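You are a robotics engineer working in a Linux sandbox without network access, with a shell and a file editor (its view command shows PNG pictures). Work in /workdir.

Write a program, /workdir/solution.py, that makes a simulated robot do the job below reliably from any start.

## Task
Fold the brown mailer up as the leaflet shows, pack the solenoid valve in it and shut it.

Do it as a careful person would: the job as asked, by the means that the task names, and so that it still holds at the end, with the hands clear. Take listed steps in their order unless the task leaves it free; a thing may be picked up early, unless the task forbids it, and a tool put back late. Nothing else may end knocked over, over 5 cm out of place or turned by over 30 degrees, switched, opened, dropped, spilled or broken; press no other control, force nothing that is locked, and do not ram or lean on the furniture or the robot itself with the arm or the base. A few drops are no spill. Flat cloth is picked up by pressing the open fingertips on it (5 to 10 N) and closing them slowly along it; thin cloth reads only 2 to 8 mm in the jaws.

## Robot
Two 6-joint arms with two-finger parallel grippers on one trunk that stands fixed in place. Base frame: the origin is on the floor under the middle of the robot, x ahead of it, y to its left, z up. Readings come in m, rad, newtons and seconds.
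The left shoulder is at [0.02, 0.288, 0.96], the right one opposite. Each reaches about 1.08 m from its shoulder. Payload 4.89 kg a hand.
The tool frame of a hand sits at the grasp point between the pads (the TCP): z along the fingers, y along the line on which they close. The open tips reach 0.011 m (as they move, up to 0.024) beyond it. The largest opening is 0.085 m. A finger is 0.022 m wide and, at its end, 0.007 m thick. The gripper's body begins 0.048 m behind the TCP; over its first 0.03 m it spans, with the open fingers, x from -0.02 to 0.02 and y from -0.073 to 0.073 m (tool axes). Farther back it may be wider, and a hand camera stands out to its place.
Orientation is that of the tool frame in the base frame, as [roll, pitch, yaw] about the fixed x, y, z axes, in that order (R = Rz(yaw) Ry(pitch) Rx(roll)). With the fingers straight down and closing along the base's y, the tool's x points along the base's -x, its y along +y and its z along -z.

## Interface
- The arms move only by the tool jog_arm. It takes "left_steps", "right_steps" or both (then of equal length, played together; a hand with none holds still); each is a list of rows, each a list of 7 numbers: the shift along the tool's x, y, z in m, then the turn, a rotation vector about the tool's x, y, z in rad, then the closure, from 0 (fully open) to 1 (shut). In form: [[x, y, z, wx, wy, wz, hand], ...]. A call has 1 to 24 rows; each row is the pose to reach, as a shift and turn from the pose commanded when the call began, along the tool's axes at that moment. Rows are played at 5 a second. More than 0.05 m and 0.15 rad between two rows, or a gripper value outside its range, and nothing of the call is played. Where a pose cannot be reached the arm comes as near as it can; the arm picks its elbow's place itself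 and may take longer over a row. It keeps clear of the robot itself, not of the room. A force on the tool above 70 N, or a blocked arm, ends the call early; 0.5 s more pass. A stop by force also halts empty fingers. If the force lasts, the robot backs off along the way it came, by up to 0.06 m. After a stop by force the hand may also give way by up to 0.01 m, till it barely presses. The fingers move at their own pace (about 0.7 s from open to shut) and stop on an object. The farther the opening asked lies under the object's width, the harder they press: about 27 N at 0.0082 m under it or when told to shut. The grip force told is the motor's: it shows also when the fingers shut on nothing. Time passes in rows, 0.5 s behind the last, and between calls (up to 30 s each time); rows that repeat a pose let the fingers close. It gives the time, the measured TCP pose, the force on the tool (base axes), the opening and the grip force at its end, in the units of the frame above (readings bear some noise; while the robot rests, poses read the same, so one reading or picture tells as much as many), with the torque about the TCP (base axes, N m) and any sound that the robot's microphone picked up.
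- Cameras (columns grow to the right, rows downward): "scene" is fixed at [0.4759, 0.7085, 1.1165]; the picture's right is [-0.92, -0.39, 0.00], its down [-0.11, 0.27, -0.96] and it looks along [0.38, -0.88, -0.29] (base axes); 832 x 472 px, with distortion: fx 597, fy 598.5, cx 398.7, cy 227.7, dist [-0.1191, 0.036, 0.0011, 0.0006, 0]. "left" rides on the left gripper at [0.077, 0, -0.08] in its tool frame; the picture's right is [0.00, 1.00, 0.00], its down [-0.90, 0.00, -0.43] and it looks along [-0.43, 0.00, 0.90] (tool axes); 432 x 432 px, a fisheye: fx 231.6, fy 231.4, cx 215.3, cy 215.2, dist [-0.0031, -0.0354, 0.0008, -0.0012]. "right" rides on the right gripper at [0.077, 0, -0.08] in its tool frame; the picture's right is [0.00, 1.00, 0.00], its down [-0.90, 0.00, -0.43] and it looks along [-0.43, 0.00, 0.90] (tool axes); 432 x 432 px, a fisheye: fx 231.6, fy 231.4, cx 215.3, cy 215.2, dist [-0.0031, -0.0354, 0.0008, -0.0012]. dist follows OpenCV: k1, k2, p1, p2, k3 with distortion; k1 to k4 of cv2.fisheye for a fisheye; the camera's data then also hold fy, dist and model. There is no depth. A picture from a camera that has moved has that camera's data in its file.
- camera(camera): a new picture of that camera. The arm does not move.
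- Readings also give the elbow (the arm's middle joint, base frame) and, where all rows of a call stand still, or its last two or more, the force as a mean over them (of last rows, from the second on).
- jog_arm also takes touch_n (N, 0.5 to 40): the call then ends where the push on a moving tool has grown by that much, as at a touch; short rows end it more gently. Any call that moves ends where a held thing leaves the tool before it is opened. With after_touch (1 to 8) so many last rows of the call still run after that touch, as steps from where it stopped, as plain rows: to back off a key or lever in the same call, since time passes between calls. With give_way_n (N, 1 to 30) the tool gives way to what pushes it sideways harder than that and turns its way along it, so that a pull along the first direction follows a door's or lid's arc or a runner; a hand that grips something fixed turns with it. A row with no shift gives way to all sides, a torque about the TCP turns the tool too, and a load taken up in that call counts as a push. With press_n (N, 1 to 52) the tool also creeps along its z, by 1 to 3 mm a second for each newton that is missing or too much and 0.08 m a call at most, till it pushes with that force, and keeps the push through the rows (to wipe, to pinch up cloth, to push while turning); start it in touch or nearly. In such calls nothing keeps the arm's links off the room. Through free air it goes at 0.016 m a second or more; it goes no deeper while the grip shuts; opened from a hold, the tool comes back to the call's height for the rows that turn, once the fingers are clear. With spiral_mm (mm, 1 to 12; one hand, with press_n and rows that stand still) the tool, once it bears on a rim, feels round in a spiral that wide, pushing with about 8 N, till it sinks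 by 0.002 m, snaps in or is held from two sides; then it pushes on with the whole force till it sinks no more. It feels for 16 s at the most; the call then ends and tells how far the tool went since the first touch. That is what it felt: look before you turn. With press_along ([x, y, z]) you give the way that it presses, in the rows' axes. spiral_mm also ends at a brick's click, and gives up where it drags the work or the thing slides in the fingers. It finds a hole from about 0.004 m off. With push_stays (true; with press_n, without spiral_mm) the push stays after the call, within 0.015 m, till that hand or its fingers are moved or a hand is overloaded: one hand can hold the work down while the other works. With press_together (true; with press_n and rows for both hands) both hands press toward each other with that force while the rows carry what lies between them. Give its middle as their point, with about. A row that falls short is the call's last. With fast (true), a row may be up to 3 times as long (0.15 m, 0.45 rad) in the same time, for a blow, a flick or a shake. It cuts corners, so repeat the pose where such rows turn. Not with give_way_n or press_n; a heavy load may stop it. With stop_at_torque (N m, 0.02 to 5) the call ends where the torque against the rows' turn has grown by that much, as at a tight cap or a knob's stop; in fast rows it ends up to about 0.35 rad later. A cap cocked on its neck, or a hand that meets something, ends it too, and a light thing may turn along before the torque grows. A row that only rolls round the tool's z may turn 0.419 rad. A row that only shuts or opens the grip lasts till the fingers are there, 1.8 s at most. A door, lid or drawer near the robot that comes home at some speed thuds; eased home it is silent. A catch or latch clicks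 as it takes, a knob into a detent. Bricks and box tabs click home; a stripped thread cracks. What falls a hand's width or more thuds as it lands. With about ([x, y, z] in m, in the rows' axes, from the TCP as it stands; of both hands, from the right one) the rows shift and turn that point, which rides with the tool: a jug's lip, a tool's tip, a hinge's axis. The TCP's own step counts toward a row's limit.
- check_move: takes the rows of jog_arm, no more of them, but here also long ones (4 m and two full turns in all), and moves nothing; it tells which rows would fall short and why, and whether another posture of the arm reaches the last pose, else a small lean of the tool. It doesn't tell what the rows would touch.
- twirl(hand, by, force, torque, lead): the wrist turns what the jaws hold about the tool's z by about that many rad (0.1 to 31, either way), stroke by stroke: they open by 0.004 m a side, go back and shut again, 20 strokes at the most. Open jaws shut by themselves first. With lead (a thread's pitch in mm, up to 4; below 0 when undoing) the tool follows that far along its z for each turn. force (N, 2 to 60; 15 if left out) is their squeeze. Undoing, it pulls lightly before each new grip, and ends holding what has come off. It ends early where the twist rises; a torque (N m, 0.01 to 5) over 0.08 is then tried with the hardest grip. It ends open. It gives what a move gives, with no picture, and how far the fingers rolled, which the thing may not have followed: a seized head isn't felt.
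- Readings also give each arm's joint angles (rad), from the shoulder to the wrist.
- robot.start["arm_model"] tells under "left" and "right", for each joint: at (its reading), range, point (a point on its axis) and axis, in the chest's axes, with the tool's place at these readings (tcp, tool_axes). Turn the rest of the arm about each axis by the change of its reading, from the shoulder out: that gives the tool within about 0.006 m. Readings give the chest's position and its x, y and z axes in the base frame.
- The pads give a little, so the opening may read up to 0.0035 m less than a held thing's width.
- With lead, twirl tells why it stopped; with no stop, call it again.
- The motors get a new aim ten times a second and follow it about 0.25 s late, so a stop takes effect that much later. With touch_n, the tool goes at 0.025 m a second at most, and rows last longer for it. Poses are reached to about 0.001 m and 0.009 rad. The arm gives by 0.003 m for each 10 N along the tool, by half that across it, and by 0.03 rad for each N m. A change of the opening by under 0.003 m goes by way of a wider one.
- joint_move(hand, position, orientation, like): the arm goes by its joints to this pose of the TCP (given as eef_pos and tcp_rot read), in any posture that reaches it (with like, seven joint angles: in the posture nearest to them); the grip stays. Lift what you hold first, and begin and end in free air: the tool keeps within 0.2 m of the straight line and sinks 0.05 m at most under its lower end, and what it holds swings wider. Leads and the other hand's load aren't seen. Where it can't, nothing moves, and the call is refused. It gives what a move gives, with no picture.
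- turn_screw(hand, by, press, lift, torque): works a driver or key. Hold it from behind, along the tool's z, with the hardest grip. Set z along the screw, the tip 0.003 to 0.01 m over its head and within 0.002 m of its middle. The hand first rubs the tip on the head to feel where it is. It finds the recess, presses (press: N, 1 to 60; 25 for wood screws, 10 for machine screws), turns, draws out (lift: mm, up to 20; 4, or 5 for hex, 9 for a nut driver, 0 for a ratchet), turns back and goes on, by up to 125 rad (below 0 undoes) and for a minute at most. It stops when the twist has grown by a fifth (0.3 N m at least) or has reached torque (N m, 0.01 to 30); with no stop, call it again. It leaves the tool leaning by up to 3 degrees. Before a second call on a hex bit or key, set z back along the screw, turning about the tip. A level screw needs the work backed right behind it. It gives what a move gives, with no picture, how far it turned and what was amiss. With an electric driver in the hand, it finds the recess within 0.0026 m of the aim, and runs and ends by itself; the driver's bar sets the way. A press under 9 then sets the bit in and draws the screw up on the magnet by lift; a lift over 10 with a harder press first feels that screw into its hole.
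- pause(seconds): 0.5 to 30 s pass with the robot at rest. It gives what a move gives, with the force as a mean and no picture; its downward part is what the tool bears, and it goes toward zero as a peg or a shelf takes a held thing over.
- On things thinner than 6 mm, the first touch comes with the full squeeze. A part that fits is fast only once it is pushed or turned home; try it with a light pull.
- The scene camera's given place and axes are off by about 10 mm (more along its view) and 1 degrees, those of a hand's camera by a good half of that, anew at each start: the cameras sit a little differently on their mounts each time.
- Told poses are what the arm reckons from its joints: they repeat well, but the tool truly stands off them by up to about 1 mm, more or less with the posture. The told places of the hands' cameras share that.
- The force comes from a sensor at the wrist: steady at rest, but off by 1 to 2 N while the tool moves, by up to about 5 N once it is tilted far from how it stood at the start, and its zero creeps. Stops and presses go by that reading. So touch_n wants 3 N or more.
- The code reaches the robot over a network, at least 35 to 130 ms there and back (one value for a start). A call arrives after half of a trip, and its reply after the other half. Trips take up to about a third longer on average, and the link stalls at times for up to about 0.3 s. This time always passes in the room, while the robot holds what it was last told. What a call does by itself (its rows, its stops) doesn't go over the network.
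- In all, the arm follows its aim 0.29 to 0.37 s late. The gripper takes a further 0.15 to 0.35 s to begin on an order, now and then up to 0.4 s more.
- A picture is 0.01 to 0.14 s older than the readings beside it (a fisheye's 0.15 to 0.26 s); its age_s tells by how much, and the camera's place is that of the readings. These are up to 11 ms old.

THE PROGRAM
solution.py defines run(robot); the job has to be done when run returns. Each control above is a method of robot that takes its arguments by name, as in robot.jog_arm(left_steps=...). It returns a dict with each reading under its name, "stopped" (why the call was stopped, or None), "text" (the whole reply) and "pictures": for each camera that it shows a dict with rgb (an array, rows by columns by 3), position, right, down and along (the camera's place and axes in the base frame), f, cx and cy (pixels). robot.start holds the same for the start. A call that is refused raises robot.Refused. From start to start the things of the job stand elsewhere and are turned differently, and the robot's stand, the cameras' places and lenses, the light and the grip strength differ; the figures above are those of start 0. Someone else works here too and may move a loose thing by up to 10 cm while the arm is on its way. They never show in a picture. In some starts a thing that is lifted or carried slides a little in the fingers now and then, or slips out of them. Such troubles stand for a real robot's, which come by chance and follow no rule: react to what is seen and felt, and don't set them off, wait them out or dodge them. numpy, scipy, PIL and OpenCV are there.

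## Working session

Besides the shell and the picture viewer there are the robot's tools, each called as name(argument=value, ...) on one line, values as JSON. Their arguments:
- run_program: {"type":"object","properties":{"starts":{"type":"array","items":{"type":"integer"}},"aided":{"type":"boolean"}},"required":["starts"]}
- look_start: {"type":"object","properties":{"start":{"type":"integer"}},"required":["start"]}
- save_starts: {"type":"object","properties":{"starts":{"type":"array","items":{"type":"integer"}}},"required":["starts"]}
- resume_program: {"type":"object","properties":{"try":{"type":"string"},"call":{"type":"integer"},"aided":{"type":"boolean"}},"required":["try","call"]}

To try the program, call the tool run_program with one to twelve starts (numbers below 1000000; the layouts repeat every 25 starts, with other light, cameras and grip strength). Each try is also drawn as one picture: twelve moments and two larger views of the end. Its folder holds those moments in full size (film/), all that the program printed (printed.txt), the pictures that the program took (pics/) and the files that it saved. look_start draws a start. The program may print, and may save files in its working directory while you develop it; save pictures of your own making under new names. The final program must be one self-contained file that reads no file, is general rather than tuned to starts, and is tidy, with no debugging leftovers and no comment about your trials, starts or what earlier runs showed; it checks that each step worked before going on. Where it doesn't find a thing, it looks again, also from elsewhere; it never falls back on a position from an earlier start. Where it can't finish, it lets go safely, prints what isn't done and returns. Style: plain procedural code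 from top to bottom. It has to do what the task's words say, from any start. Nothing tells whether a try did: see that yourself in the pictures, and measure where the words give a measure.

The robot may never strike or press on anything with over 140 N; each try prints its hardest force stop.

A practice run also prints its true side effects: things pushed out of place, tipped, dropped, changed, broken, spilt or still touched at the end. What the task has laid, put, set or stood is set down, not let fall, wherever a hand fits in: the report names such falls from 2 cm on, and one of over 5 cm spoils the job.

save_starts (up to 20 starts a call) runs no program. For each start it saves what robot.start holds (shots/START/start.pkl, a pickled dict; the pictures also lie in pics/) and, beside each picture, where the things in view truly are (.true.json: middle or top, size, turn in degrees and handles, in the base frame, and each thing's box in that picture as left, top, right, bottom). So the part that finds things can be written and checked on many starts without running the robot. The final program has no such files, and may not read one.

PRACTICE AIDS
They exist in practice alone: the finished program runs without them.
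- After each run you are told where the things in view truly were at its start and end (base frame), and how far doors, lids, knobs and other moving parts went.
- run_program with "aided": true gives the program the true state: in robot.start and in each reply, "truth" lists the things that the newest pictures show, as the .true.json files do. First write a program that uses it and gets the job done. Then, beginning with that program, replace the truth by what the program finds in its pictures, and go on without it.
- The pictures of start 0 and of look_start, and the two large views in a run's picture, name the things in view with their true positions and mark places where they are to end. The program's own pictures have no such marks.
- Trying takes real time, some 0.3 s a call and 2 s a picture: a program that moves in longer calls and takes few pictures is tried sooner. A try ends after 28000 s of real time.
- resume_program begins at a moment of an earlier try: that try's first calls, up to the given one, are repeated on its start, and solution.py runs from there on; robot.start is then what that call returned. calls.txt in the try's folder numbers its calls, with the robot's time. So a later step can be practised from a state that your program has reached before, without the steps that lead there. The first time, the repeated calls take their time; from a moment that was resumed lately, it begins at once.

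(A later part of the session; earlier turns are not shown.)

```bash
cd /workdir; python3 - <<'E'
import json
from PIL import Image
for i in range(25):
    d=json.load(open(f'/workdir/shots/{i}/pics/000_scene.true.json'))
    print(i,[ (t['name'][:8],t.get('centre',t.get('top')),t.get('size'),t.get('yaw')) for t in d['things'] if 'size' in t and 'inside' not in t['name']])
d=json.load(open(f'/workdir/shots/7/pics/000_scene.true.json'))
for t in d['things']: print(t)
ims=[Image.open(f'shots/{i}/pics/000_scene.png').convert('RGB').resize((555,315)) for i in range(12,25)]
W=Image.new('RGB',(555*3,315*5))
for j in range(13):
    W.paste(ims[j],((j%3)*555,(j//3)*315))
W.save(f'tmp/sheet2.png')
E
```

```text
0 [('brown ma', [0.759, 0.009, 0.741], [0.186, 0.108, 0.003], -111.0), ('solenoid', [0.726, -0.235, 0.753], [0.074, 0.059, 0.027], 26.0)]
1 [('brown ma', [0.726, -0.041, 0.741], [0.186, 0.108, 0.003], -89.0), ('solenoid', [0.801, -0.371, 0.753], [0.074, 0.059, 0.027], 144.0)]
2 [('brown ma', [0.773, -0.018, 0.741], [0.186, 0.108, 0.003], -94.0), ('solenoid', [0.949, -0.243, 0.753], [0.074, 0.059, 0.027], 119.0)]
3 [('brown ma', [0.78, 0.001, 0.741], [0.186, 0.108, 0.003], -49.0), ('solenoid', [0.833, -0.332, 0.753], [0.074, 0.059, 0.027], 167.0)]
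4 [('brown ma', [0.789, -0.03, 0.741], [0.186, 0.108, 0.003], 35.0), ('solenoid', [0.903, -0.323, 0.753], [0.074, 0.059, 0.027], 88.0)]
5 [('brown ma', [0.745, 0.013, 0.741], [0.186, 0.108, 0.003], -48.0), ('solenoid', [0.851, -0.205, 0.753], [0.074, 0.059, 0.027], -155.0)]
6 [('brown ma', [0.727, 0.037, 0.741], [0.186, 0.108, 0.003], -63.0), ('solenoid', [0.938, -0.218, 0.753], [0.074, 0.059, 0.027], 97.0)]
7 [('brown ma', [0.755, -0.081, 0.741], [0.186, 0.108, 0.003], -88.0), ('solenoid', [0.885, -0.391, 0.753], [0.074, 0.059, 0.027], -27.0)]
8 [('brown ma', [0.751, 0.125, 0.741], [0.186, 0.108, 0.003], -102.0), ('solenoid', [0.817, -0.196, 0.753], [0.074, 0.059, 0.027], 111.0)]
9 [('brown ma', [0.655, -0.272, 0.741], [0.186, 0.108, 0.003], -88.0), ('solenoid', [0.911, -0.48, 0.753], [0.074, 0.059, 0.027], 37.0)]
10 [('brown ma', [0.742, -0.13, 0.741], [0.186, 0.108, 0.003], -94.0), ('solenoid', [0.853, -0.309, 0.753], [0.074, 0.059, 0.027], 85.0)]
11 [('brown ma', [0.838, 0.088, 0.741], [0.186, 0.108, 0.003], 56.0), ('solenoid', [0.88, -0.205, 0.753], [0.074, 0.059, 0.027], 122.0)]
12 [('brown ma', [0.741, 0.023, 0.741], [0.186, 0.108, 0.003], -53.0), ('solenoid', [0.68, -0.246, 0.753], [0.074, 0.059, 0.027], 28.0)]
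13 [('brown ma', [0.775, 0.063, 0.741], [0.186, 0.108, 0.003], -61.0), ('solenoid', [0.668, -0.236, 0.753], [0.074, 0.059, 0.027], 152.0)]
14 [('brown ma', [0.747, 0.035, 0.741], [0.186, 0.108, 0.003], -114.0), ('solenoid', [0.732, -0.276, 0.753], [0.074, 0.059, 0.027], 86.0)]
15 [('brown ma', [0.848, -0.051, 0.741], [0.186, 0.108, 0.003], 136.0), ('solenoid', [0.919, -0.31, 0.753], [0.074, 0.059, 0.027], 30.0)]
16 [('brown ma', [0.736, 0.031, 0.741], [0.186, 0.108, 0.003], -127.0), ('solenoid', [0.747, -0.278, 0.753], [0.074, 0.059, 0.027], 33.0)]
17 [('brown ma', [0.768, -0.116, 0.741], [0.186, 0.108, 0.003], -131.0), ('solenoid', [0.753, -0.321, 0.753], [0.074, 0.059, 0.027], 45.0)]
18 [('brown ma', [0.767, 0.062, 0.741], [0.186, 0.108, 0.003], -95.0), ('solenoid', [0.727, -0.349, 0.753], [0.074, 0.059, 0.027], -165.0)]
19 [('brown ma', [0.808, 0.161, 0.742], [0.186, 0.108, 0.003], -138.0), ('solenoid', [0.864, -0.204, 0.753], [0.074, 0.059, 0.027], 111.0), ('strip ra', [0.249, -0.795, 0.752], [0.21, 0.104, 0.024], -90.0)]
20 [('brown ma', [0.707, 0.059, 0.741], [0.186, 0.108, 0.003], -68.0), ('solenoid', [0.829, -0.222, 0.753], [0.074, 0.059, 0.027], -43.0)]
21 [('brown ma', [0.771, 0.131, 0.741], [0.186, 0.108, 0.003], -99.0), ('solenoid', [0.97, -0.105, 0.753], [0.074, 0.059, 0.027], -163.0)]
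22 [('brown ma', [0.784, -0.099, 0.741], [0.186, 0.108, 0.003], -24.0), ('solenoid', [0.823, -0.304, 0.753], [0.074, 0.059, 0.027], 131.0)]
23 [('brown ma', [0.789, -0.123, 0.741], [0.186, 0.108, 0.003], 32.0), ('solenoid', [0.818, -0.279, 0.753], [0.074, 0.059, 0.027], 75.0)]
24 [('brown ma', [0.729, 0.024, 0.741], [0.186, 0.108, 0.003], -108.0), ('solenoid', [0.853, -0.187, 0.753], [0.074, 0.059, 0.027], -175.0)]
{'name': 'brown mailer', 'centre': [0.755, -0.081, 0.741], 'size': [0.186, 0.108, 0.003], 'yaw': -88.0, 'tilt': 0, 'foot_top_z': [0.74, 0.743], 'box': [398, 283, 496, 357]}
{'name': 'solenoid valve', 'centre': [0.885, -0.391, 0.753], 'size': [0.074, 0.059, 0.027], 'yaw': -27.0, 'tilt': 0, 'foot_top_z': [0.74, 0.767], 'box': [398, 213, 434, 236]}
{'name': 'brown mailer inside', 'top': [0.759, -0.081, 0.743], 'size': [0.142, 0.081], 'yaw': -88.0}
{'name': 'brown mailer left front ear', 'centre': [0.67, 0.029, 0.741], 'handles': [[0.673, 0.048, 0.741]], 'moves': 'turns', 'axis': [1.0, 0.04, 0.0], 'pivot': [0.669, 0.006, 0.741], 'now': -0.0, 'shut_open': [90.0, 0.0], 'box': [485, 354, 529, 383]}
{'name': 'brown mailer left wall top', 'centre': [0.748, 0.071, 0.741], 'moves': 'turns', 'axis': [1.0, 0.04, 0.0], 'pivot': [0.749, 0.067, 0.741], 'now': 0.0, 'shut_open': [90.0, 0.0], 'box': [390, 370, 478, 385]}
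{'name': 'brown mailer left inner wall', 'centre': [0.747, 0.101, 0.741], 'handles': [[0.746, 0.121, 0.741]], 'moves': 'turns', 'axis': [1.0, 0.04, 0.0], 'pivot': [0.748, 0.074, 0.741], 'now': 0.0, 'shut_open': [90.0, 0.0], 'box': [381, 372, 478, 416]}
{'name': 'brown mailer left outer wall', 'centre': [0.75, 0.04, 0.741], 'moves': 'turns', 'axis': [1.0, 0.04, 0.0], 'pivot': [0.751, 0.013, 0.741], 'now': -0.0, 'shut_open': [90.0, 0.0], 'box': [387, 345, 486, 384]}
{'name': 'brown mailer front wall', 'centre': [0.674, -0.084, 0.741], 'moves': 'turns', 'axis': [-0.04, 1.0, 0.0], 'pivot': [0.701, -0.083, 0.741], 'now': 0.0, 'shut_open': [90.0, 0.0], 'box': [485, 291, 531, 362]}
{'name': 'brown mailer right front ear', 'centre': [0.68, -0.198, 0.741], 'handles': [[0.684, -0.216, 0.741]], 'moves': 'turns', 'axis': [-1.0, -0.04, 0.0], 'pivot': [0.677, -0.174, 0.741], 'now': -0.0, 'shut_open': [90.0, 0.0], 'box': [497, 277, 531, 294]}
{'name': 'brown mailer right inner wall', 'centre': [0.763, -0.263, 0.741], 'handles': [[0.763, -0.282, 0.741]], 'moves': 'turns', 'axis': [-1.0, -0.04, 0.0], 'pivot': [0.762, -0.236, 0.741], 'now': 0.0, 'shut_open': [90.0, 0.0], 'box': [433, 255, 496, 273]}
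{'name': 'brown mailer right wall top', 'centre': [0.761, -0.232, 0.741], 'moves': 'turns', 'axis': [-1.0, -0.04, 0.0], 'pivot': [0.761, -0.229, 0.741], 'now': 0.0, 'shut_open': [90.0, 0.0], 'box': [432, 267, 496, 275]}
{'name': 'brown mailer left back ear', 'centre': [0.83, 0.036, 0.741], 'handles': [[0.825, 0.054, 0.741]], 'moves': 'turns', 'axis': [1.0, 0.04, 0.0], 'pivot': [0.833, 0.013, 0.741], 'now': 0.0, 'shut_open': [90.0, 0.0], 'box': [354, 339, 396, 366]}
{'name': 'brown mailer right outer wall', 'centre': [0.76, -0.202, 0.741], 'moves': 'turns', 'axis': [-1.0, -0.04, 0.0], 'pivot': [0.759, -0.174, 0.741], 'now': -0.0, 'shut_open': [90.0, 0.0], 'box': [424, 268, 498, 290]}
{'name': 'brown mailer back wall', 'centre': [0.836, -0.077, 0.741], 'moves': 'turns', 'axis': [0.04, -1.0, 0.0], 'pivot': [0.809, -0.078, 0.741], 'now': -0.0, 'shut_open': [90.0, 0.0], 'box': [355, 280, 423, 345]}
{'name': 'brown mailer left lid wing', 'centre': [0.913, 0.028, 0.741], 'handles': [[0.923, 0.047, 0.741]], 'moves': 'turns', 'axis': [1.0, 0.04, 0.0], 'pivot': [0.911, 0.008, 0.741], 'now': 0.0, 'shut_open': [90.0, 0.0], 'box': [285, 327, 357, 351]}
```

View /workdir/tmp/sheet2.png

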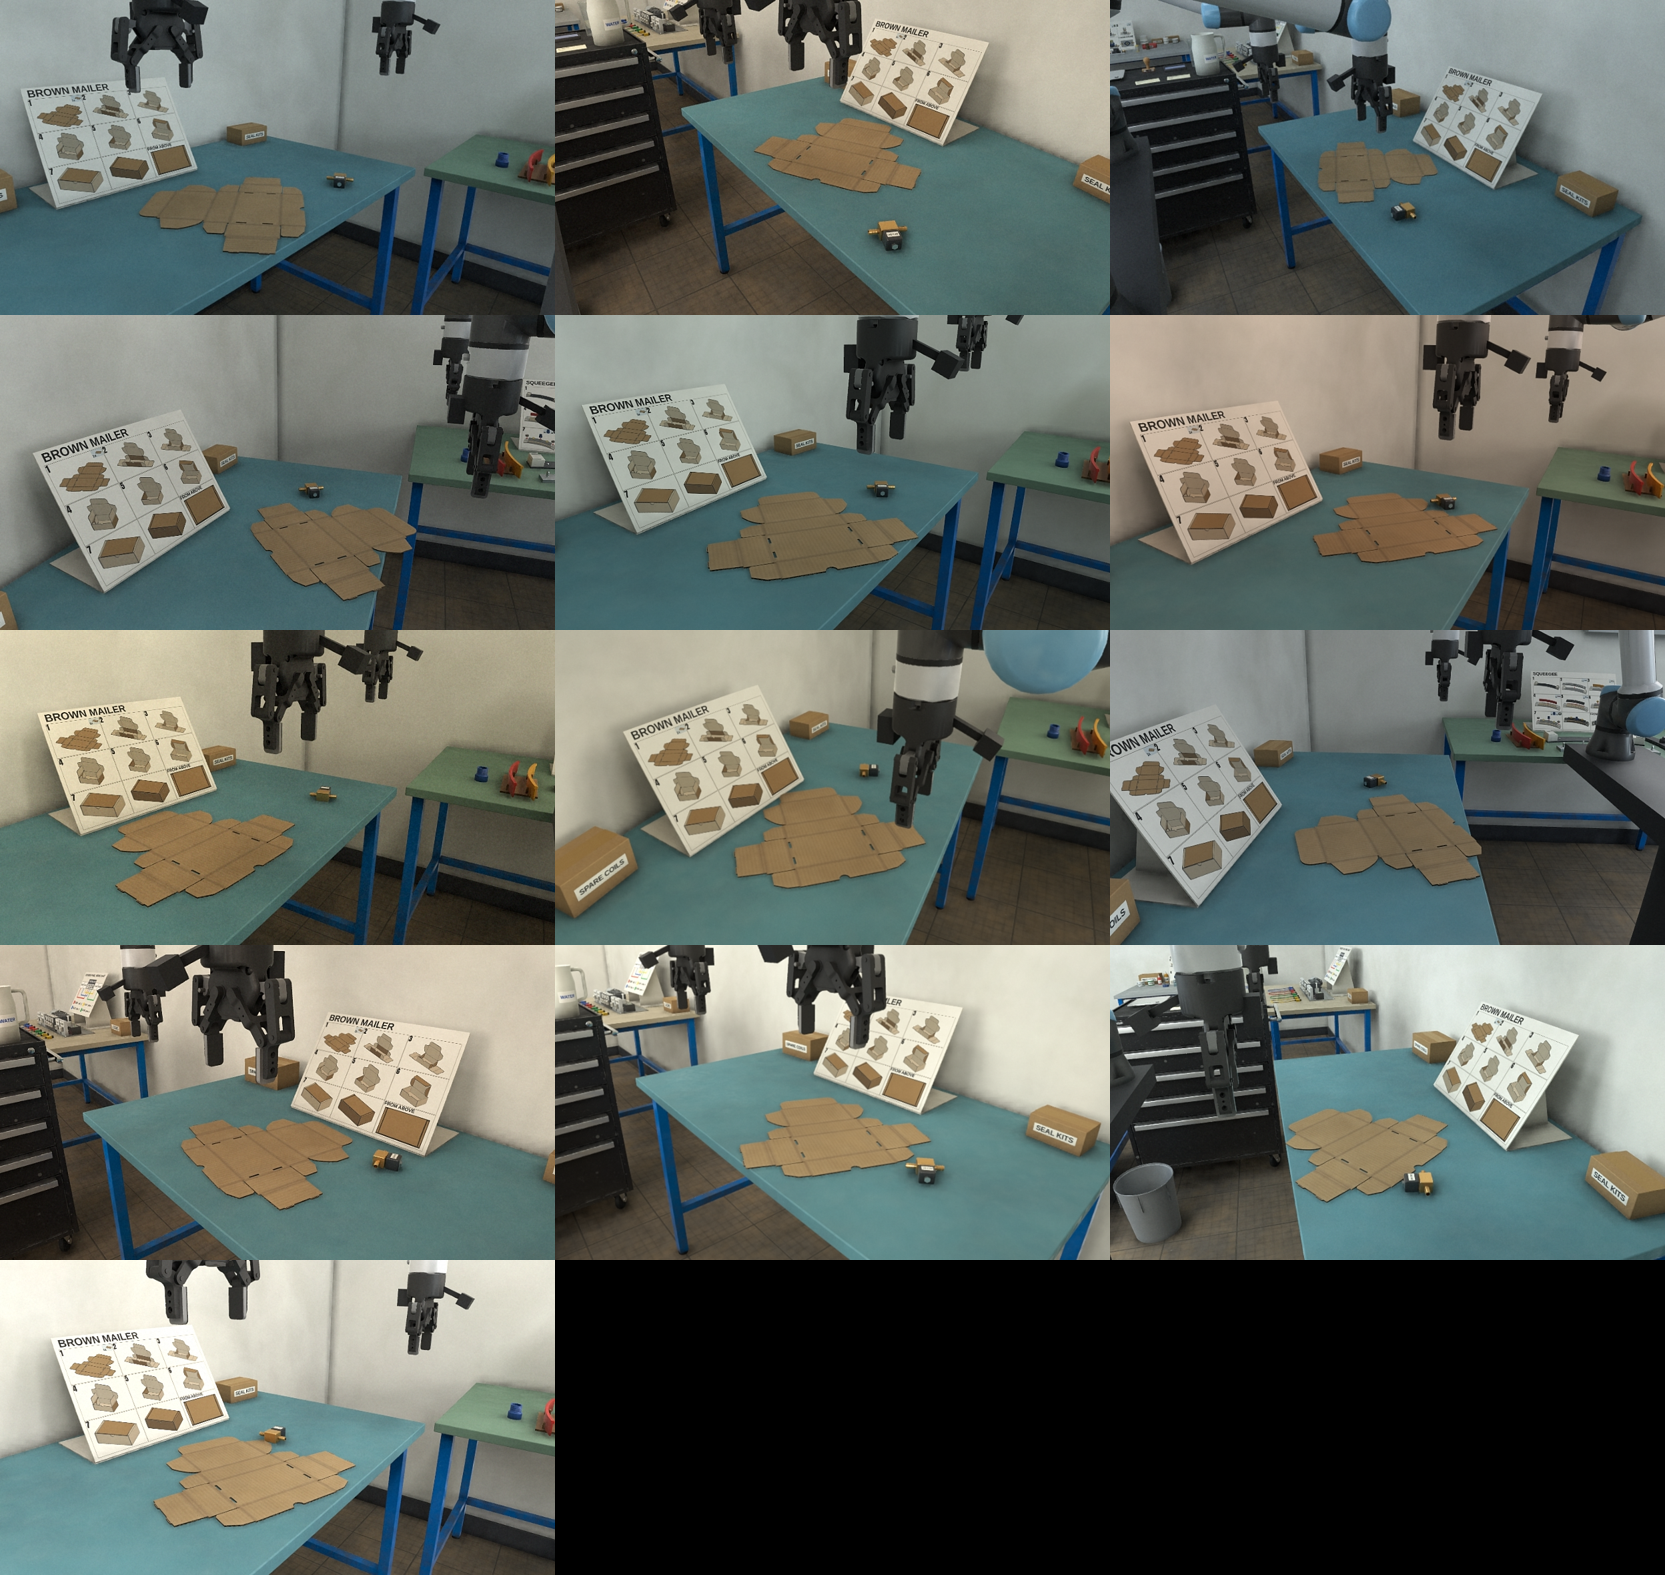

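```bash
cd /workdir; python3 - <<'E'
import json,numpy as np,collections,glob
acc=collections.defaultdict(lambda: collections.defaultdict(list))
for i in range(25):
    things={}
    for c in ['scene','left','right']:
        for t in json.load(open(f'shots/{i}/pics/000_{c}.true.json'))['things']: things[t['name']]=t
    m=things['brown mailer']; c=np.array(m['centre'])
    # refine yaw from inner walls
    l=things.get('brown mailer left inner wall'); r=things.get('brown mailer right inner wall')
    if l and r:
        d=np.array(r['handles'][0])-np.array(l['handles'][0]); yaw=np.arctan2(d[1],d[0])
    else: yaw=np.radians(m['yaw'])
    R=np.array([[np.cos(yaw),-np.sin(yaw),0],[np.sin(yaw),np.cos(yaw),0],[0,0,1]])
    for n,t in things.items():
        if n.startswith('brown mailer '):
            for k in ['centre','pivot','top']:
                if k in t: acc[n][k].append(R.T@(np.array(t[k])-c))
            if 'handles' in t: acc[n]['handle'].append(R.T@(np.array(t['handles'][0])-c))
            if 'axis' in t: acc[n]['axis'].append(R.T@np.array(t['axis'])/1000)
            if 'shut_open' in t: acc[n]['so'].append(np.array(t['shut_open'])/1000)
for n in sorted(acc):
    print(n[13:],len(list(acc[n].values())[0]),{k:list(np.round(np.mean(v,0)*1000,1).tolist()) for k,v in acc[n].items()})
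import pickle
for i in range(25):
    d=pickle.load(open(f'shots/{i}/start.pkl','rb'))
    print(i,d['left_eef_pos'],d['right_eef_pos'],np.round(d['scene']['position'],2) if 'scene' in d else np.round(d['pictures']['scene']['position'],2), d['chest position'],d['left_tcp_rot'])
E
```

```text
back wall 23 {'centre': [-0.1, 81.5, 0.0], 'pivot': [-0.1, 53.9, -0.0], 'axis': [1.0, -0.0, 0.0], 'so': [90.0, 0.0]}
front wall 21 {'centre': [-0.0, -81.3, 0.0], 'pivot': [0.0, -54.1, 0.0], 'axis': [-1.0, -0.0, 0.0], 'so': [90.0, 0.0]}
inside 25 {'top': [-0.0, 3.9, 2.0]}
left back ear 22 {'centre': [-113.5, 80.1, 0.0], 'pivot': [-89.9, 82.2, 0.0], 'handle': [-131.8, 76.2, 0.0], 'axis': [-0.0, 1.0, 0.0], 'so': [90.0, 0.0]}
left front ear 24 {'centre': [-113.6, -80.2, 0.0], 'pivot': [-90.1, -82.3, 0.0], 'handle': [-132.0, -76.3, 0.0], 'axis': [-0.0, 1.0, 0.0], 'so': [90.0, 0.0]}
left inner wall 24 {'centre': [-182.2, 0.0, 0.0], 'pivot': [-155.1, -0.0, 0.0], 'handle': [-201.4, 0.0, 0.0], 'axis': [-0.0, 1.0, 0.0], 'so': [90.0, 0.0]}
left lid wing 15 {'centre': [-101.7, 162.3, 0.0], 'pivot': [-81.7, 159.9, 0.0], 'handle': [-119.7, 173.7, 0.0], 'axis': [0.0, 1.0, 0.0], 'so': [90.0, 0.0]}
left outer wall 24 {'centre': [-121.0, -0.0, 0.0], 'pivot': [-93.3, -0.1, 0.0], 'axis': [-0.0, 1.0, 0.0], 'so': [90.0, 0.0]}
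left wall top 24 {'centre': [-152.0, -0.1, 0.0], 'pivot': [-148.2, -0.1, 0.0], 'axis': [-0.0, 1.0, 0.0], 'so': [90.0, 0.0]}
lid 10 {'centre': [0.4, 161.3, 0.0], 'pivot': [0.3, 108.5, 0.0], 'axis': [1.0, -0.0, 0.0], 'so': [90.0, 0.0]}
right back ear 17 {'centre': [113.6, 79.9, 0.0], 'pivot': [90.0, 82.0, 0.0], 'handle': [131.8, 76.1, 0.0], 'axis': [-0.0, -1.0, 0.0], 'so': [90.0, 0.0]}
right front ear 22 {'centre': [113.5, -80.2, 0.0], 'pivot': [89.9, -82.3, 0.0], 'handle': [131.9, -76.4, 0.0], 'axis': [0.0, -1.0, 0.0], 'so': [90.0, 0.0]}
right inner wall 18 {'centre': [182.2, -0.1, 0.0], 'pivot': [155.0, 0.0, 0.0], 'handle': [201.3, -0.1, 0.0], 'axis': [0.0, -1.0, 0.0], 'so': [90.0, 0.0]}
right lid wing 10 {'centre': [102.1, 161.9, 0.0], 'pivot': [82.1, 159.5, 0.0], 'handle': [120.5, 173.3, 0.0], 'axis': [0.0, -1.0, 0.0], 'so': [90.0, 0.0]}
right outer wall 21 {'centre': [120.9, -0.1, 0.0], 'pivot': [93.2, -0.1, 0.0], 'axis': [0.0, -1.0, 0.0], 'so': [90.0, 0.0]}
right wall top 18 {'centre': [151.7, -0.0, 0.0], 'pivot': [148.2, 0.0, 0.0], 'axis': [0.0, -1.0, 0.0], 'so': [90.0, 0.0]}
tuck flap 7 {'centre': [0.4, 237.3, 0.0], 'pivot': [0.5, 213.5, 0.0], 'handle': [0.5, 253.3, 0.0], 'axis': [1.0, 0.0, 0.0], 'so': [90.0, 0.0]}
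0 [0.5447, 0.1308, 1.0465] [0.5538, -0.247, 1.0398] [0.48 0.71 1.12] [-0.0001, 0.0, 0.96] [-3.141, 0.0, 3.142]
1 [0.6585, 0.1754, 1.0205] [0.6276, -0.4275, 1.0002] [-0.02  0.6   1.35] [0.0001, 0.0001, 0.96] [-3.141, 0.0, 3.142]
2 [0.5792, 0.1958, 1.0632] [0.6945, -0.3178, 1.013] [0.81 0.77 1.07] [0.0, 0.0001, 0.96] [3.141, 0.0, -3.142]
3 [0.6039, 0.1279, 1.0079] [0.6632, -0.3206, 1.0716] [ 0.16 -1.    1.28] [-0.0, -0.0001, 0.9601] [-3.142, 0.0, 3.14]
4 [0.55, 0.1093, 1.0298] [0.5255, -0.3203, 1.0239] [ 0.39 -0.76  1.11] [-0.0, 0.0, 0.9602] [-3.14, 0.002, -3.142]
5 [0.6894, 0.2793, 1.0401] [0.6186, -0.2826, 1.0303] [ 0.2  -0.54  1.1 ] [0.0001, -0.0001, 0.9598] [-3.141, 0.0, 3.141]
6 [0.5703, 0.1642, 1.0271] [0.5304, -0.3091, 1.0277] [ 0.35 -0.73  1.17] [0.0001, 0.0001, 0.9599] [3.142, 0.001, -3.141]
7 [0.5969, 0.0696, 1.0526] [0.5465, -0.4372, 0.9811] [0.64 0.66 1.14] [-0.0, 0.0, 0.9598] [-3.141, 0.0, 3.142]
8 [0.6253, 0.2492, 1.0705] [0.52, -0.2093, 1.067] [0.22 0.66 1.03] [-0.0, 0.0001, 0.9601] [3.141, 0.0, 3.141]
9 [0.5597, -0.0311, 1.054] [0.4453, -0.4926, 1.0312] [0.65 0.53 1.23] [0.0, 0.0, 0.96] [-3.14, 0.0, -3.141]
10 [0.5566, 0.0684, 1.0642] [0.5342, -0.443, 1.0435] [0.65 0.66 1.15] [-0.0, -0.0001, 0.96] [-3.14, 0.0, 3.142]
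11 [0.5893, 0.3334, 1.0202] [0.6355, -0.2329, 0.9899] [ 0.46 -0.7   1.04] [-0.0001, 0.0, 0.96] [3.142, 0.0, 3.141]
12 [0.6836, 0.3122, 1.053] [0.5545, -0.2374, 1.0609] [0.19 0.67 1.1 ] [0.0001, 0.0001, 0.9599] [-3.14, 0.002, -3.141]
13 [0.5652, 0.2239, 1.0073] [0.523, -0.2012, 1.0798] [ 0.22 -0.62  1.24] [-0.0001, -0.0002, 0.96] [3.141, 0.001, 3.141]
14 [0.5383, 0.1568, 0.9842] [0.6539, -0.2595, 1.0075] [ 0.25 -1.    1.32] [-0.0, -0.0001, 0.96] [-3.141, 0.0, -3.14]
15 [0.548, 0.1177, 1.0057] [0.5716, -0.3688, 1.0383] [0.63 0.72 1.22] [-0.0, -0.0, 0.9602] [-3.141, 0.0, 3.142]
16 [0.5443, 0.135, 1.0052] [0.5512, -0.2854, 1.0797] [0.31 0.59 1.12] [0.0001, 0.0001, 0.9599] [3.142, 0.0, -3.141]
17 [0.6119, 0.0682, 1.0244] [0.5084, -0.3591, 1.004] [0.43 0.64 1.12] [-0.0001, -0.0, 0.9601] [3.14, 0.0, -3.14]
18 [0.5339, 0.1722, 1.021] [0.5881, -0.3206, 1.0332] [0.29 0.6  1.12] [-0.0, 0.0, 0.9602] [3.14, 0.0, 3.142]
19 [0.5906, 0.3284, 1.0053] [0.4074, -0.5861, 0.9941] [0.48 0.78 1.28] [0.0003, 0.0001, 0.9599] [-3.142, 0.0, -3.142]
20 [0.5912, 0.2708, 1.0454] [0.6343, -0.2866, 0.9983] [0.71 0.86 1.16] [-0.0, 0.0001, 0.96] [-3.141, 0.0, -3.141]
21 [0.6731, 0.3775, 0.9877] [0.5413, -0.1462, 1.0435] [ 0.28 -0.48  1.15] [-0.0, -0.0001, 0.9599] [-3.141, -0.002, 3.142]
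22 [0.591, 0.1634, 1.0276] [0.5649, -0.3022, 1.0579] [ 0.24 -0.65  1.16] [-0.0001, 0.0001, 0.9601] [3.142, -0.002, 3.14]
23 [0.5515, 0.0982, 1.0391] [0.5085, -0.3924, 1.0298] [ 0.56 -0.88  1.22] [0.0003, -0.0001, 0.96] [-3.141, 0.0, -3.141]
24 [0.621, 0.2662, 1.08] [0.5442, -0.2818, 0.9929] [0.29 0.6  1.11] [0.0002, -0.0, 0.9602] [-3.141, 0.0, -3.141]
```

```bash
cd /workdir; mkdir -p dev; cat > dev/base.py <<'E'
import time, pickle, json
import numpy as np
import cv2
from scipy.spatial.transform import Rotation as Rot

def pose_of(r, hand):
    T = np.eye(4)
    T[:3, :3] = Rot.from_euler('xyz', r[hand + '_tcp_rot']).as_matrix()
    T[:3, 3] = r[hand + '_eef_pos']
    return T
E
cat > solution.py <<'E'
import time, pickle, json, os, sys
import numpy as np
from scipy.spatial.transform import Rotation as Rot

def run(robot):
    print(os.getcwd(), os.listdir('.'), [a for a in dir(robot) if not a.startswith('_')])
    print([k for k in robot.start])
    print([t['name'] for t in robot.start['truth']] if isinstance(robot.start['truth'], list) else robot.start['truth'])
    t=time.time()
    rows=[[-0.02*k,0.008*k,0.006*k,0,0,0,0] for k in range(1,13)]
    rows=[[a,-b,c,d,e,f,g] for a,b,c,d,e,f,g in rows]
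    r=robot.jog_arm(left_steps=rows)
    print(time.time()-t, {k:(v if k not in('pictures','truth') else len(v)) for k,v in r.items()})
    t=time.time()
    r=robot.camera(camera='left')
    print(time.time()-t, {k:(v if k not in('pictures','truth') else len(v)) for k,v in r.items()})
    t=time.time()
    r=robot.jog_arm(left_steps=[[0,0,0.02*k,0,0,0,1] for k in range(1,4)])
    print(time.time()-t, r['text'])
    r=robot.camera(camera='left')
    r=robot.camera(camera='scene')
    r=robot.check_move(left_steps=[[-0.3,0,0.1,0,0,0,1]])
    print(r)
    r=robot.pause(seconds=0.5)
    print({k:(v if k not in('pictures','truth') else len(v)) for k,v in r.items()})
E
```

```text
(no output)
```

run_program(starts=[1], aided=true)

```text
start 1: the program ran to its end; ended at 7 s after 7 calls; force stops 0; side effects: none; picture: runs/003_start1/film.png
truly, at the start (base frame, m): brown mailer middle [0.726, -0.041, 0.741], turned -89.0 degrees; solenoid valve middle [0.801, -0.371, 0.753], turned 144.0 degrees; brown mailer inside top [0.73, -0.041, 0.743], turned -89.0 degrees; brown mailer left inner wall middle [0.722, 0.141, 0.741], turned to 0.0 degrees (shut 90.0, open 0.0); brown mailer left wall top middle [0.722, 0.111, 0.741], turned to 0.0 degrees (shut 90.0, open 0.0); brown mailer left front ear middle [0.643, 0.07, 0.741], turned to -0.0 degrees (shut 90.0, open 0.0); brown mailer left outer wall middle [0.723, 0.08, 0.741], turned to -0.0 degrees (shut 90.0, open 0.0); brown mailer left back ear middle [0.803, 0.074, 0.741], turned to 0.0 degrees (shut 90.0, open 0.0); brown mailer right inner wall middle [0.731, -0.223, 0.741], turned to 0.0 degrees (shut 90.0, open 0.0); brown mailer front wall middle [0.645, -0.043, 0.741], turned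 to -0.0 degrees (shut 90.0, open 0.0); brown mailer right wall top middle [0.73, -0.193, 0.741], turned to 0.0 degrees (shut 90.0, open 0.0); brown mailer right front ear middle [0.649, -0.157, 0.741], turned to -0.0 degrees (shut 90.0, open 0.0); brown mailer left lid wing middle [0.886, 0.065, 0.741], turned to 0.0 degrees (shut 90.0, open 0.0); brown mailer back wall middle [0.808, -0.039, 0.741], turned to -0.0 degrees (shut 90.0, open 0.0); brown mailer right outer wall middle [0.729, -0.162, 0.741], turned to -0.0 degrees (shut 90.0, open 0.0); brown mailer right back ear middle [0.809, -0.153, 0.741], turned to 0.0 degrees (shut 90.0, open 0.0)
truly, at the end (base frame, m): brown mailer middle [0.726, -0.041, 0.741], turned -89.0 degrees; solenoid valve middle [0.801, -0.371, 0.753], turned 144.0 degrees; brown mailer inside top [0.73, -0.041, 0.743], turned -89.0 degrees; brown mailer left lid wing middle [0.886, 0.065, 0.741], turned to 0.0 degrees (shut 90.0, open 0.0); brown mailer left back ear middle [0.803, 0.074, 0.741], turned to 0.0 degrees (shut 90.0, open 0.0); brown mailer lid middle [0.888, -0.037, 0.741], turned to -0.0 degrees (shut 90.0, open 0.0); brown mailer tuck flap middle [0.964, -0.035, 0.741], turned to -0.0 degrees (shut 90.0, open 0.0); brown mailer back wall middle [0.808, -0.039, 0.741], turned to -0.0 degrees (shut 90.0, open 0.0); brown mailer left outer wall middle [0.723, 0.08, 0.741], turned to -0.0 degrees (shut 90.0, open 0.0); brown mailer left wall top middle [0.722, 0.111, 0.741], turned to 0.0 degrees (shut 90.0, open 0.0); brown mailer left inner wall middle [0.722, 0.141, 0.741], turned to 0.0 degrees (shut 90.0, open 0.0); brown mailer right lid wing middle [0.891, -0.139, 0.741], turned to 0.0 degrees (shut 90.0, open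 0.0); brown mailer left front ear middle [0.643, 0.07, 0.741], turned to -0.0 degrees (shut 90.0, open 0.0); brown mailer right back ear middle [0.809, -0.153, 0.741], turned to 0.0 degrees (shut 90.0, open 0.0); leaflet middle [1.173, -0.027, 0.873], turned -83.0 degrees; brown mailer front wall middle [0.645, -0.043, 0.741], turned to -0.0 degrees (shut 90.0, open 0.0)
truly, parts that move: brown mailer left inner wall turns from 90 (shut) to 0 (open) degrees: 0 at the start, 0 to 0 on the way, 0 at the end; brown mailer left wall top turns from 90 (shut) to 0 (open) degrees: 0 at the start, 0 to 0 on the way, 0 at the end; brown mailer left front ear turns from 90 (shut) to 0 (open) degrees: -0 at the start, -0 to -0 on the way, -0 at the end; brown mailer left outer wall turns from 90 (shut) to 0 (open) degrees: -0 at the start, -0 to -0 on the way, -0 at the end; brown mailer left back ear turns from 90 (shut) to 0 (open) degrees: 0 at the start, 0 to 0 on the way, 0 at the end; brown mailer right inner wall turns from 90 (shut) to 0 (open) degrees: 0 at the start, 0 to 0 on the way, 0 at the end; brown mailer front wall turns from 90 (shut) to 0 (open) degrees: -0 at the start, -0 to -0 on the way, -0 at the end; brown mailer right wall top turns from 90 (shut) to 0 (open) degrees: 0 at the start, 0 to 0 on the way, 0 at the end
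t_open': [90.0, 0.0]}, {'name': 'brown mailer left front ear', 'centre': [0.643, 0.07, 0.741], 'handles': [[0.647, 0.089, 0.741]], 'moves': 'turns', 'axis': [1.0, 0.03, 0.0], 'pivot': [0.642, 0.046, 0.741], 'now': -0.0, 'shut_open': [90.0, 0.0]}, {'name': 'brown mailer right back ear', 'centre': [0.809, -0.153, 0.741], 'handles': [[0.806, -0.171, 0.741]], 'moves': 'turns', 'axis': [-1.0, -0.03, 0.0], 'pivot': [0.811, -0.129, 0.741], 'now': 0.0, 'shut_open': [90.0, 0.0]}, {'name': 'leaflet', 'centre': [1.173, -0.027, 0.873], 'size': [0.42, 0.193, 0.265], 'yaw': -83.0, 'tilt': 0, 'foot_top_z': [0.74, 1.005]}, {'name': 'brown mailer front wall', 'centre': [0.645, -0.043, 0.741], 'moves': 'turns', 'axis': [-0.03, 1.0, 0.0], 'pivot': [0.672, -0.043, 0.741], 'now': -0.0, 'shut_open': [90.0, 0.0]}], 'pictures': {}}
{'stopped': None, 'text': 'clock: 6.8\nleft_eef_pos: [0.8889, 0.083, 0.8906]\nleft_tcp_rot: [-3.138, -0.002, 3.142]\nleft_ft_force: [0.1, 0.3, -0.5]\nleft_mean force: [0.0, 0.15, -0.31]\nleft_torque: [-0.04, 0.02, -0.01]\nleft_width: 0.0\nleft_grasp_force: 28.5\nleft_joint angles: [0.236, 1.178, 0.0, 0.368, 1.546, 1.567, 0.236]\nleft_elbow: [0.44, 0.3218, 1.1231]\nright_eef_pos: [0.6276, -0.4275, 1.0002]\nright_tcp_rot: [-3.142, 0.0, -3.142]\nright_ft_force: [-0.7, -0.3, -1.0]\nright_mean force: [-0.73, -0.23, -0.82]\nright_torque: [0.03, -0.09, 0.0]\nright_width: 0.0853\nright_grasp_force: 0.0\nright_joint angles: [-0.251, 0.197, 0.0, 1.724, 1.922, 1.571, -0.251]\nright_elbow: [0.1421, -0.434, 1.3768]\nchest position: [0.0001, 0.0001, 0.96]\nchest axes: [[1.0, 0.0, 0.0], [0.0, 1.0, 0.0], [0.0, 0.0, 1.0]]', 'clock': 6.8, 'left_eef_pos': [0.8889, 0.083, 0.8906], 'left_tcp_rot': [-3.138, -0.002, 3.142], 'left_ft_force': [0.1, 0.3, -0.5], 'left_mean force': [0.0, 0.15,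 -0.31], 'left_torque': [-0.04, 0.02, -0.01], 'left_width': 0.0, 'left_grasp_force': 28.5, 'left_joint angles': [0.236, 1.178, 0.0, 0.368, 1.546, 1.567, 0.236], 'left_elbow': [0.44, 0.3218, 1.1231], 'right_eef_pos': [0.6276, -0.4275, 1.0002], 'right_tcp_rot': [-3.142, 0.0, -3.142], 'right_ft_force': [-0.7, -0.3, -1.0], 'right_mean force': [-0.73, -0.23, -0.82], 'right_torque': [0.03, -0.09, 0.0], 'right_width': 0.0853, 'right_grasp_force': 0.0, 'right_joint angles': [-0.251, 0.197, 0.0, 1.724, 1.922, 1.571, -0.251], 'right_elbow': [0.1421, -0.434, 1.3768], 'chest position': [0.0001, 0.0001, 0.96], 'chest axes': [[1.0, 0.0, 0.0], [0.0, 1.0, 0.0], [0.0, 0.0, 1.0]], 'truth': 16, 'pictures': 0}
```

```bash
cd /workdir; ls -R runs/003_start1 | head -40; cut -c1-700 runs/003_start1/printed.txt | grep -v "^right_\|^left_\|^chest" | head -20; cat runs/003_start1/calls.txt | cut -c1-200
```

```text
runs/003_start1:
calls.txt
film
film.png
pics
printed.txt
solution.py

runs/003_start1/film:
00_0s.png
01_0s.png
02_5s.png
03_5s.png
04_5s.png
05_5s.png
06_6s.png
07_6s.png
08_6s.png
09_6s.png
10_7s.png
11_7s.png

runs/003_start1/pics:
000_left.json
000_left.png
000_right.json
000_right.png
000_scene.json
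000_scene.png
002_left.json
002_left.png
005_left.json
005_left.png
006_scene.json
006_scene.png
/workdir/runs/003_start1 ['.link', 'solution.py', 'printed.txt', 'pics'] ['Refused', 'start']
['stopped', 'text', 'clock', 'left_eef_pos', 'left_tcp_rot', 'left_ft_force', 'left_torque', 'left_width', 'left_grasp_force', 'left_joint angles', 'left_elbow', 'right_eef_pos', 'right_tcp_rot', 'right_ft_force', 'right_torque', 'right_width', 'right_grasp_force', 'right_joint angles', 'right_elbow', 'chest position', 'chest axes', 'truth', 'pictures', 'arm_model']
['brown mailer', 'solenoid valve', 'brown mailer inside', 'brown mailer left inner wall', 'brown mailer left wall top', 'brown mailer left front ear', 'brown mailer left outer wall', 'brown mailer left back ear', 'brown mailer right inner wall', 'brown mailer front wall', 'brown mailer right wall top', 'brown mailer right front ear', 'brown mailer left lid wing', 'brown mailer back wall', 'brown mailer right outer wall', 'brown mailer right back ear']
3.7129080295562744 {'stopped': None, 'text': "clock: 3.2\nleft_eef_pos: [0.8884, 0.0835, 0.9502]\nleft_tcp_rot: [3.141, 0.003, 3.141]\nleft_ft_force: [0.0, -0.2, -0.1]\nleft_torque: [0.03, 0.01, -0.01]\nleft_width: 0.0853\nleft_grasp_force: 0.0\nleft_joint angles: [0.236, 1.271, 0.0, 0.024, 1.299, 1.571, 0.236]\nleft_elbow: [0.453, 0.3181, 1.0859]\nleft hand out of reach, approached as far as the arm can: row 12 (row 12: joint 3 at its end (1 is at the shoulder); short by 0.011 m and 0.0 rad)\nright_eef_pos: [0.6276, -0.4275, 1.0002]\nright_tcp_rot: [-3.142, 0.0, -3.142]\nright_ft_force: [0.1, -0.6, 0.5]\nright_torque: [0.08, 0.01, -0.01]\nright_width: 0.0853\nright_grasp_force: 0.0\nright_j
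1.4745264053344727 {'stopped': None, 'text': 'taken', 'taken': '', 'truth': 16, 'pictures': 1}
2.1717474460601807 clock: 5.4
left joints allow a turn about the tool's z of: [3.142, -2.793]
{'stopped': None, 'text': 'left hand would fall short: row 1 (row 1: joint 3 at its end (1 is at the shoulder); short by 0.295 m and 0.0 rad; no clear posture reaches the last pose from here)', 'left hand would fall short': 'row 1 (row 1: joint 3 at its end (1 is at the shoulder); short by 0.295 m and 0.0 rad; no clear posture reaches the last pose from here)', 'truth': [{'name': 'brown mailer', 'centre': [0.726, -0.041, 0.741], 'size': [0.186, 0.108, 0.003], 'yaw': -89.0, 'tilt': 0, 'foot_top_z': [0.74, 0.743]}, {'name': 'solenoid valve', 'centre': [0.801, -0.371, 0.753], 'size': [0.074, 0.059, 0.027], 'yaw': 144.0, 'tilt': 0, 'foot_top_z': [0.74, 0.767]}, {'name': 'brown mailer inside', 't
{'stopped': None, 'text': 'clock: 6.8\nleft_eef_pos: [0.8889, 0.083, 0.8906]\nleft_tcp_rot: [-3.138, -0.002, 3.142]\nleft_ft_force: [0.1, 0.3, -0.5]\nleft_mean force: [0.0, 0.15, -0.31]\nleft_torque: [-0.04, 0.02, -0.01]\nleft_width: 0.0\nleft_grasp_force: 28.5\nleft_joint angles: [0.236, 1.178, 0.0, 0.368, 1.546, 1.567, 0.236]\nleft_elbow: [0.44, 0.3218, 1.1231]\nright_eef_pos: [0.6276, -0.4275, 1.0002]\nright_tcp_rot: [-3.142, 0.0, -3.142]\nright_ft_force: [-0.7, -0.3, -1.0]\nright_mean force: [-0.73, -0.23, -0.82]\nright_torque: [0.03, -0.09, 0.0]\nright_width: 0.0853\nright_grasp_force: 0.0\nright_joint angles: [-0.251, 0.197, 0.0, 1.724, 1.922, 1.571, -0.251]\nright_elbow: [0.1421, -0.4
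1 3.2 s jog_arm
2 3.3 s camera
3 5.4 s jog_arm
4 5.5 s camera
5 5.6 s camera
6 5.7 s check_move
7 6.8 s pause
```

```bash
cd /workdir; cat > dev/cam.py <<'E'
import numpy as np, cv2, json
from PIL import Image
def load(path):
    c=json.load(open(path+'.json')); c['rgb']=np.array(Image.open(path+'.png').convert('RGB'))
    for k in ('position','right','down','along','dist'): c[k]=np.array(c[k],float)
    return c
def project(c,P):
    P=np.asarray(P,float); d=P-c['position']
    x,y,z=d@c['right'],d@c['down'],d@c['along']
    k=c['dist']
    if c['model']=='fisheye':
        r=np.hypot(x,y)+1e-12; th=np.arctan2(r,z); t2=th*th
        td=th*(1+t2*(k[0]+t2*(k[1]+t2*(k[2]+t2*k[3]))))
        u,v=td*x/r,td*y/r
    else:
        a,b=x/z,y/z; r2=a*a+b*b; s=1+r2*(k[0]+r2*(k[1]+r2*k[4]))
        u=a*s+2*k[2]*a*b+k[3]*(r2+2*a*a); v=b*s+k[2]*(r2+2*b*b)+2*k[3]*a*b
    return np.stack([c['f']*u+c['cx'],c['fy']*v+c['cy']],-1)
def plane(c,o,ex,ey,xs,ys):
    X,Y=np.meshgrid(xs,ys); P=np.asarray(o)+X[...,None]*np.asarray(ex)+Y[...,None]*np.asarray(ey)
    uv=project(c,P).astype(np.float32)
    return cv2.remap(c['rgb'],uv[...,0],uv[...,1],cv2.INTER_CUBIC)
E
python3 -c "
from PIL import Image
a=Image.open('runs/003_start1/pics/002_left.png').resize((700,700),Image.LANCZOS);b=Image.open('runs/003_start1/pics/005_left.png').resize((700,700),Image.LANCZOS)
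W=Image.new('RGB',(1400,700));W.paste(a,(0,0));W.paste(b,(700,0));W.save('tmp/a.png')
print(Image.open('runs/003_start1/film.png').size,Image.open('runs/003_start1/film/03_5s.png').size)"
```

```text
(1280, 1000) (640, 400)
```

View /workdir/tmp/a.png

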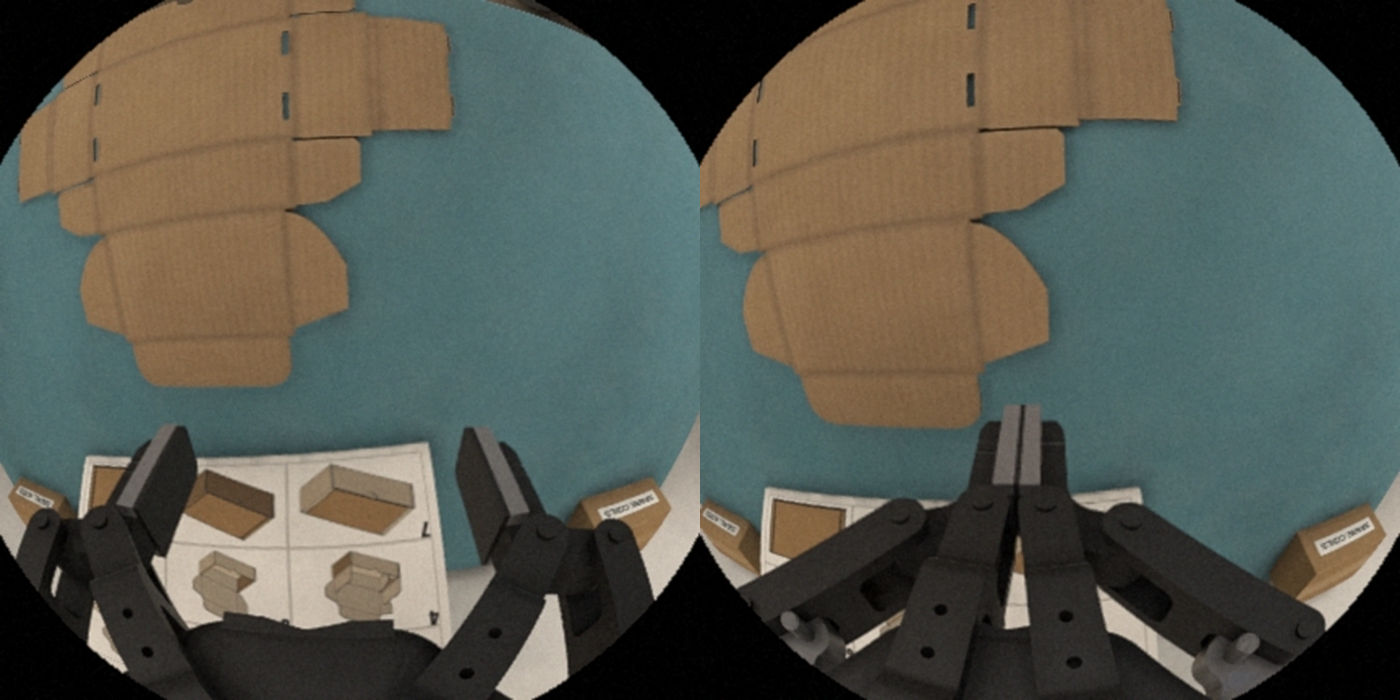

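View /workdir/runs/003_start1/film.png

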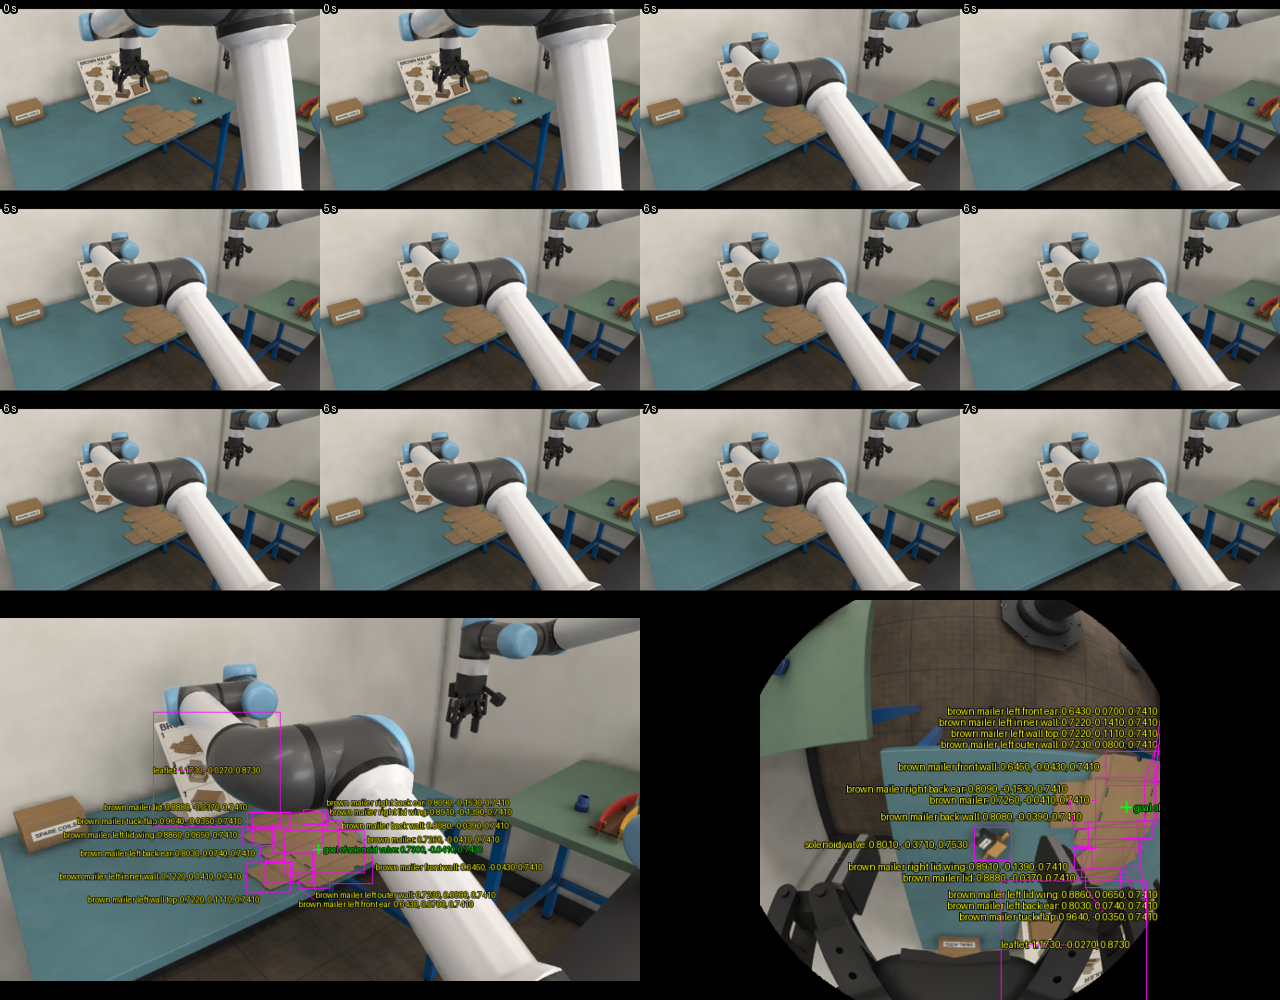

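```bash
cd /workdir; python3 - <<'E'
import sys; sys.path.insert(0,'dev')
from cam import *
c=load('runs/003_start1/pics/002_left')
yaw=np.arctan2(-0.223-0.141,0.731-0.722)
ex=np.array([np.cos(yaw),np.sin(yaw),0]);ey=np.array([-np.sin(yaw),np.cos(yaw),0])
s=3
xs=np.arange(-230*s,120*s)/s/1000; ys=np.arange(280*s,-120*s,-1)/s/1000
im=plane(c,[0.7263,-0.041,0.743],ex,ey,xs,ys).copy()
for x in range(-220,120,20):
    cv2.line(im,((x+230)*s,0),((x+230)*s,12),(255,255,0),1);cv2.putText(im,str(x),((x+230)*s-12,24),0,0.4,(255,255,0))
for y in range(-100,280,20):
    cv2.line(im,(0,(280-y)*s),(12,(280-y)*s),(255,255,0),1);cv2.putText(im,str(y),(14,(280-y)*s+4),0,0.4,(255,255,0))
for x in range(-220,120,20):
  for y in range(-100,280,20): cv2.circle(im,((x+230)*s,(280-y)*s),1,(255,255,255),-1)
Image.fromarray(im).save('tmp/a.png')
E
```

```text
(no output)
```

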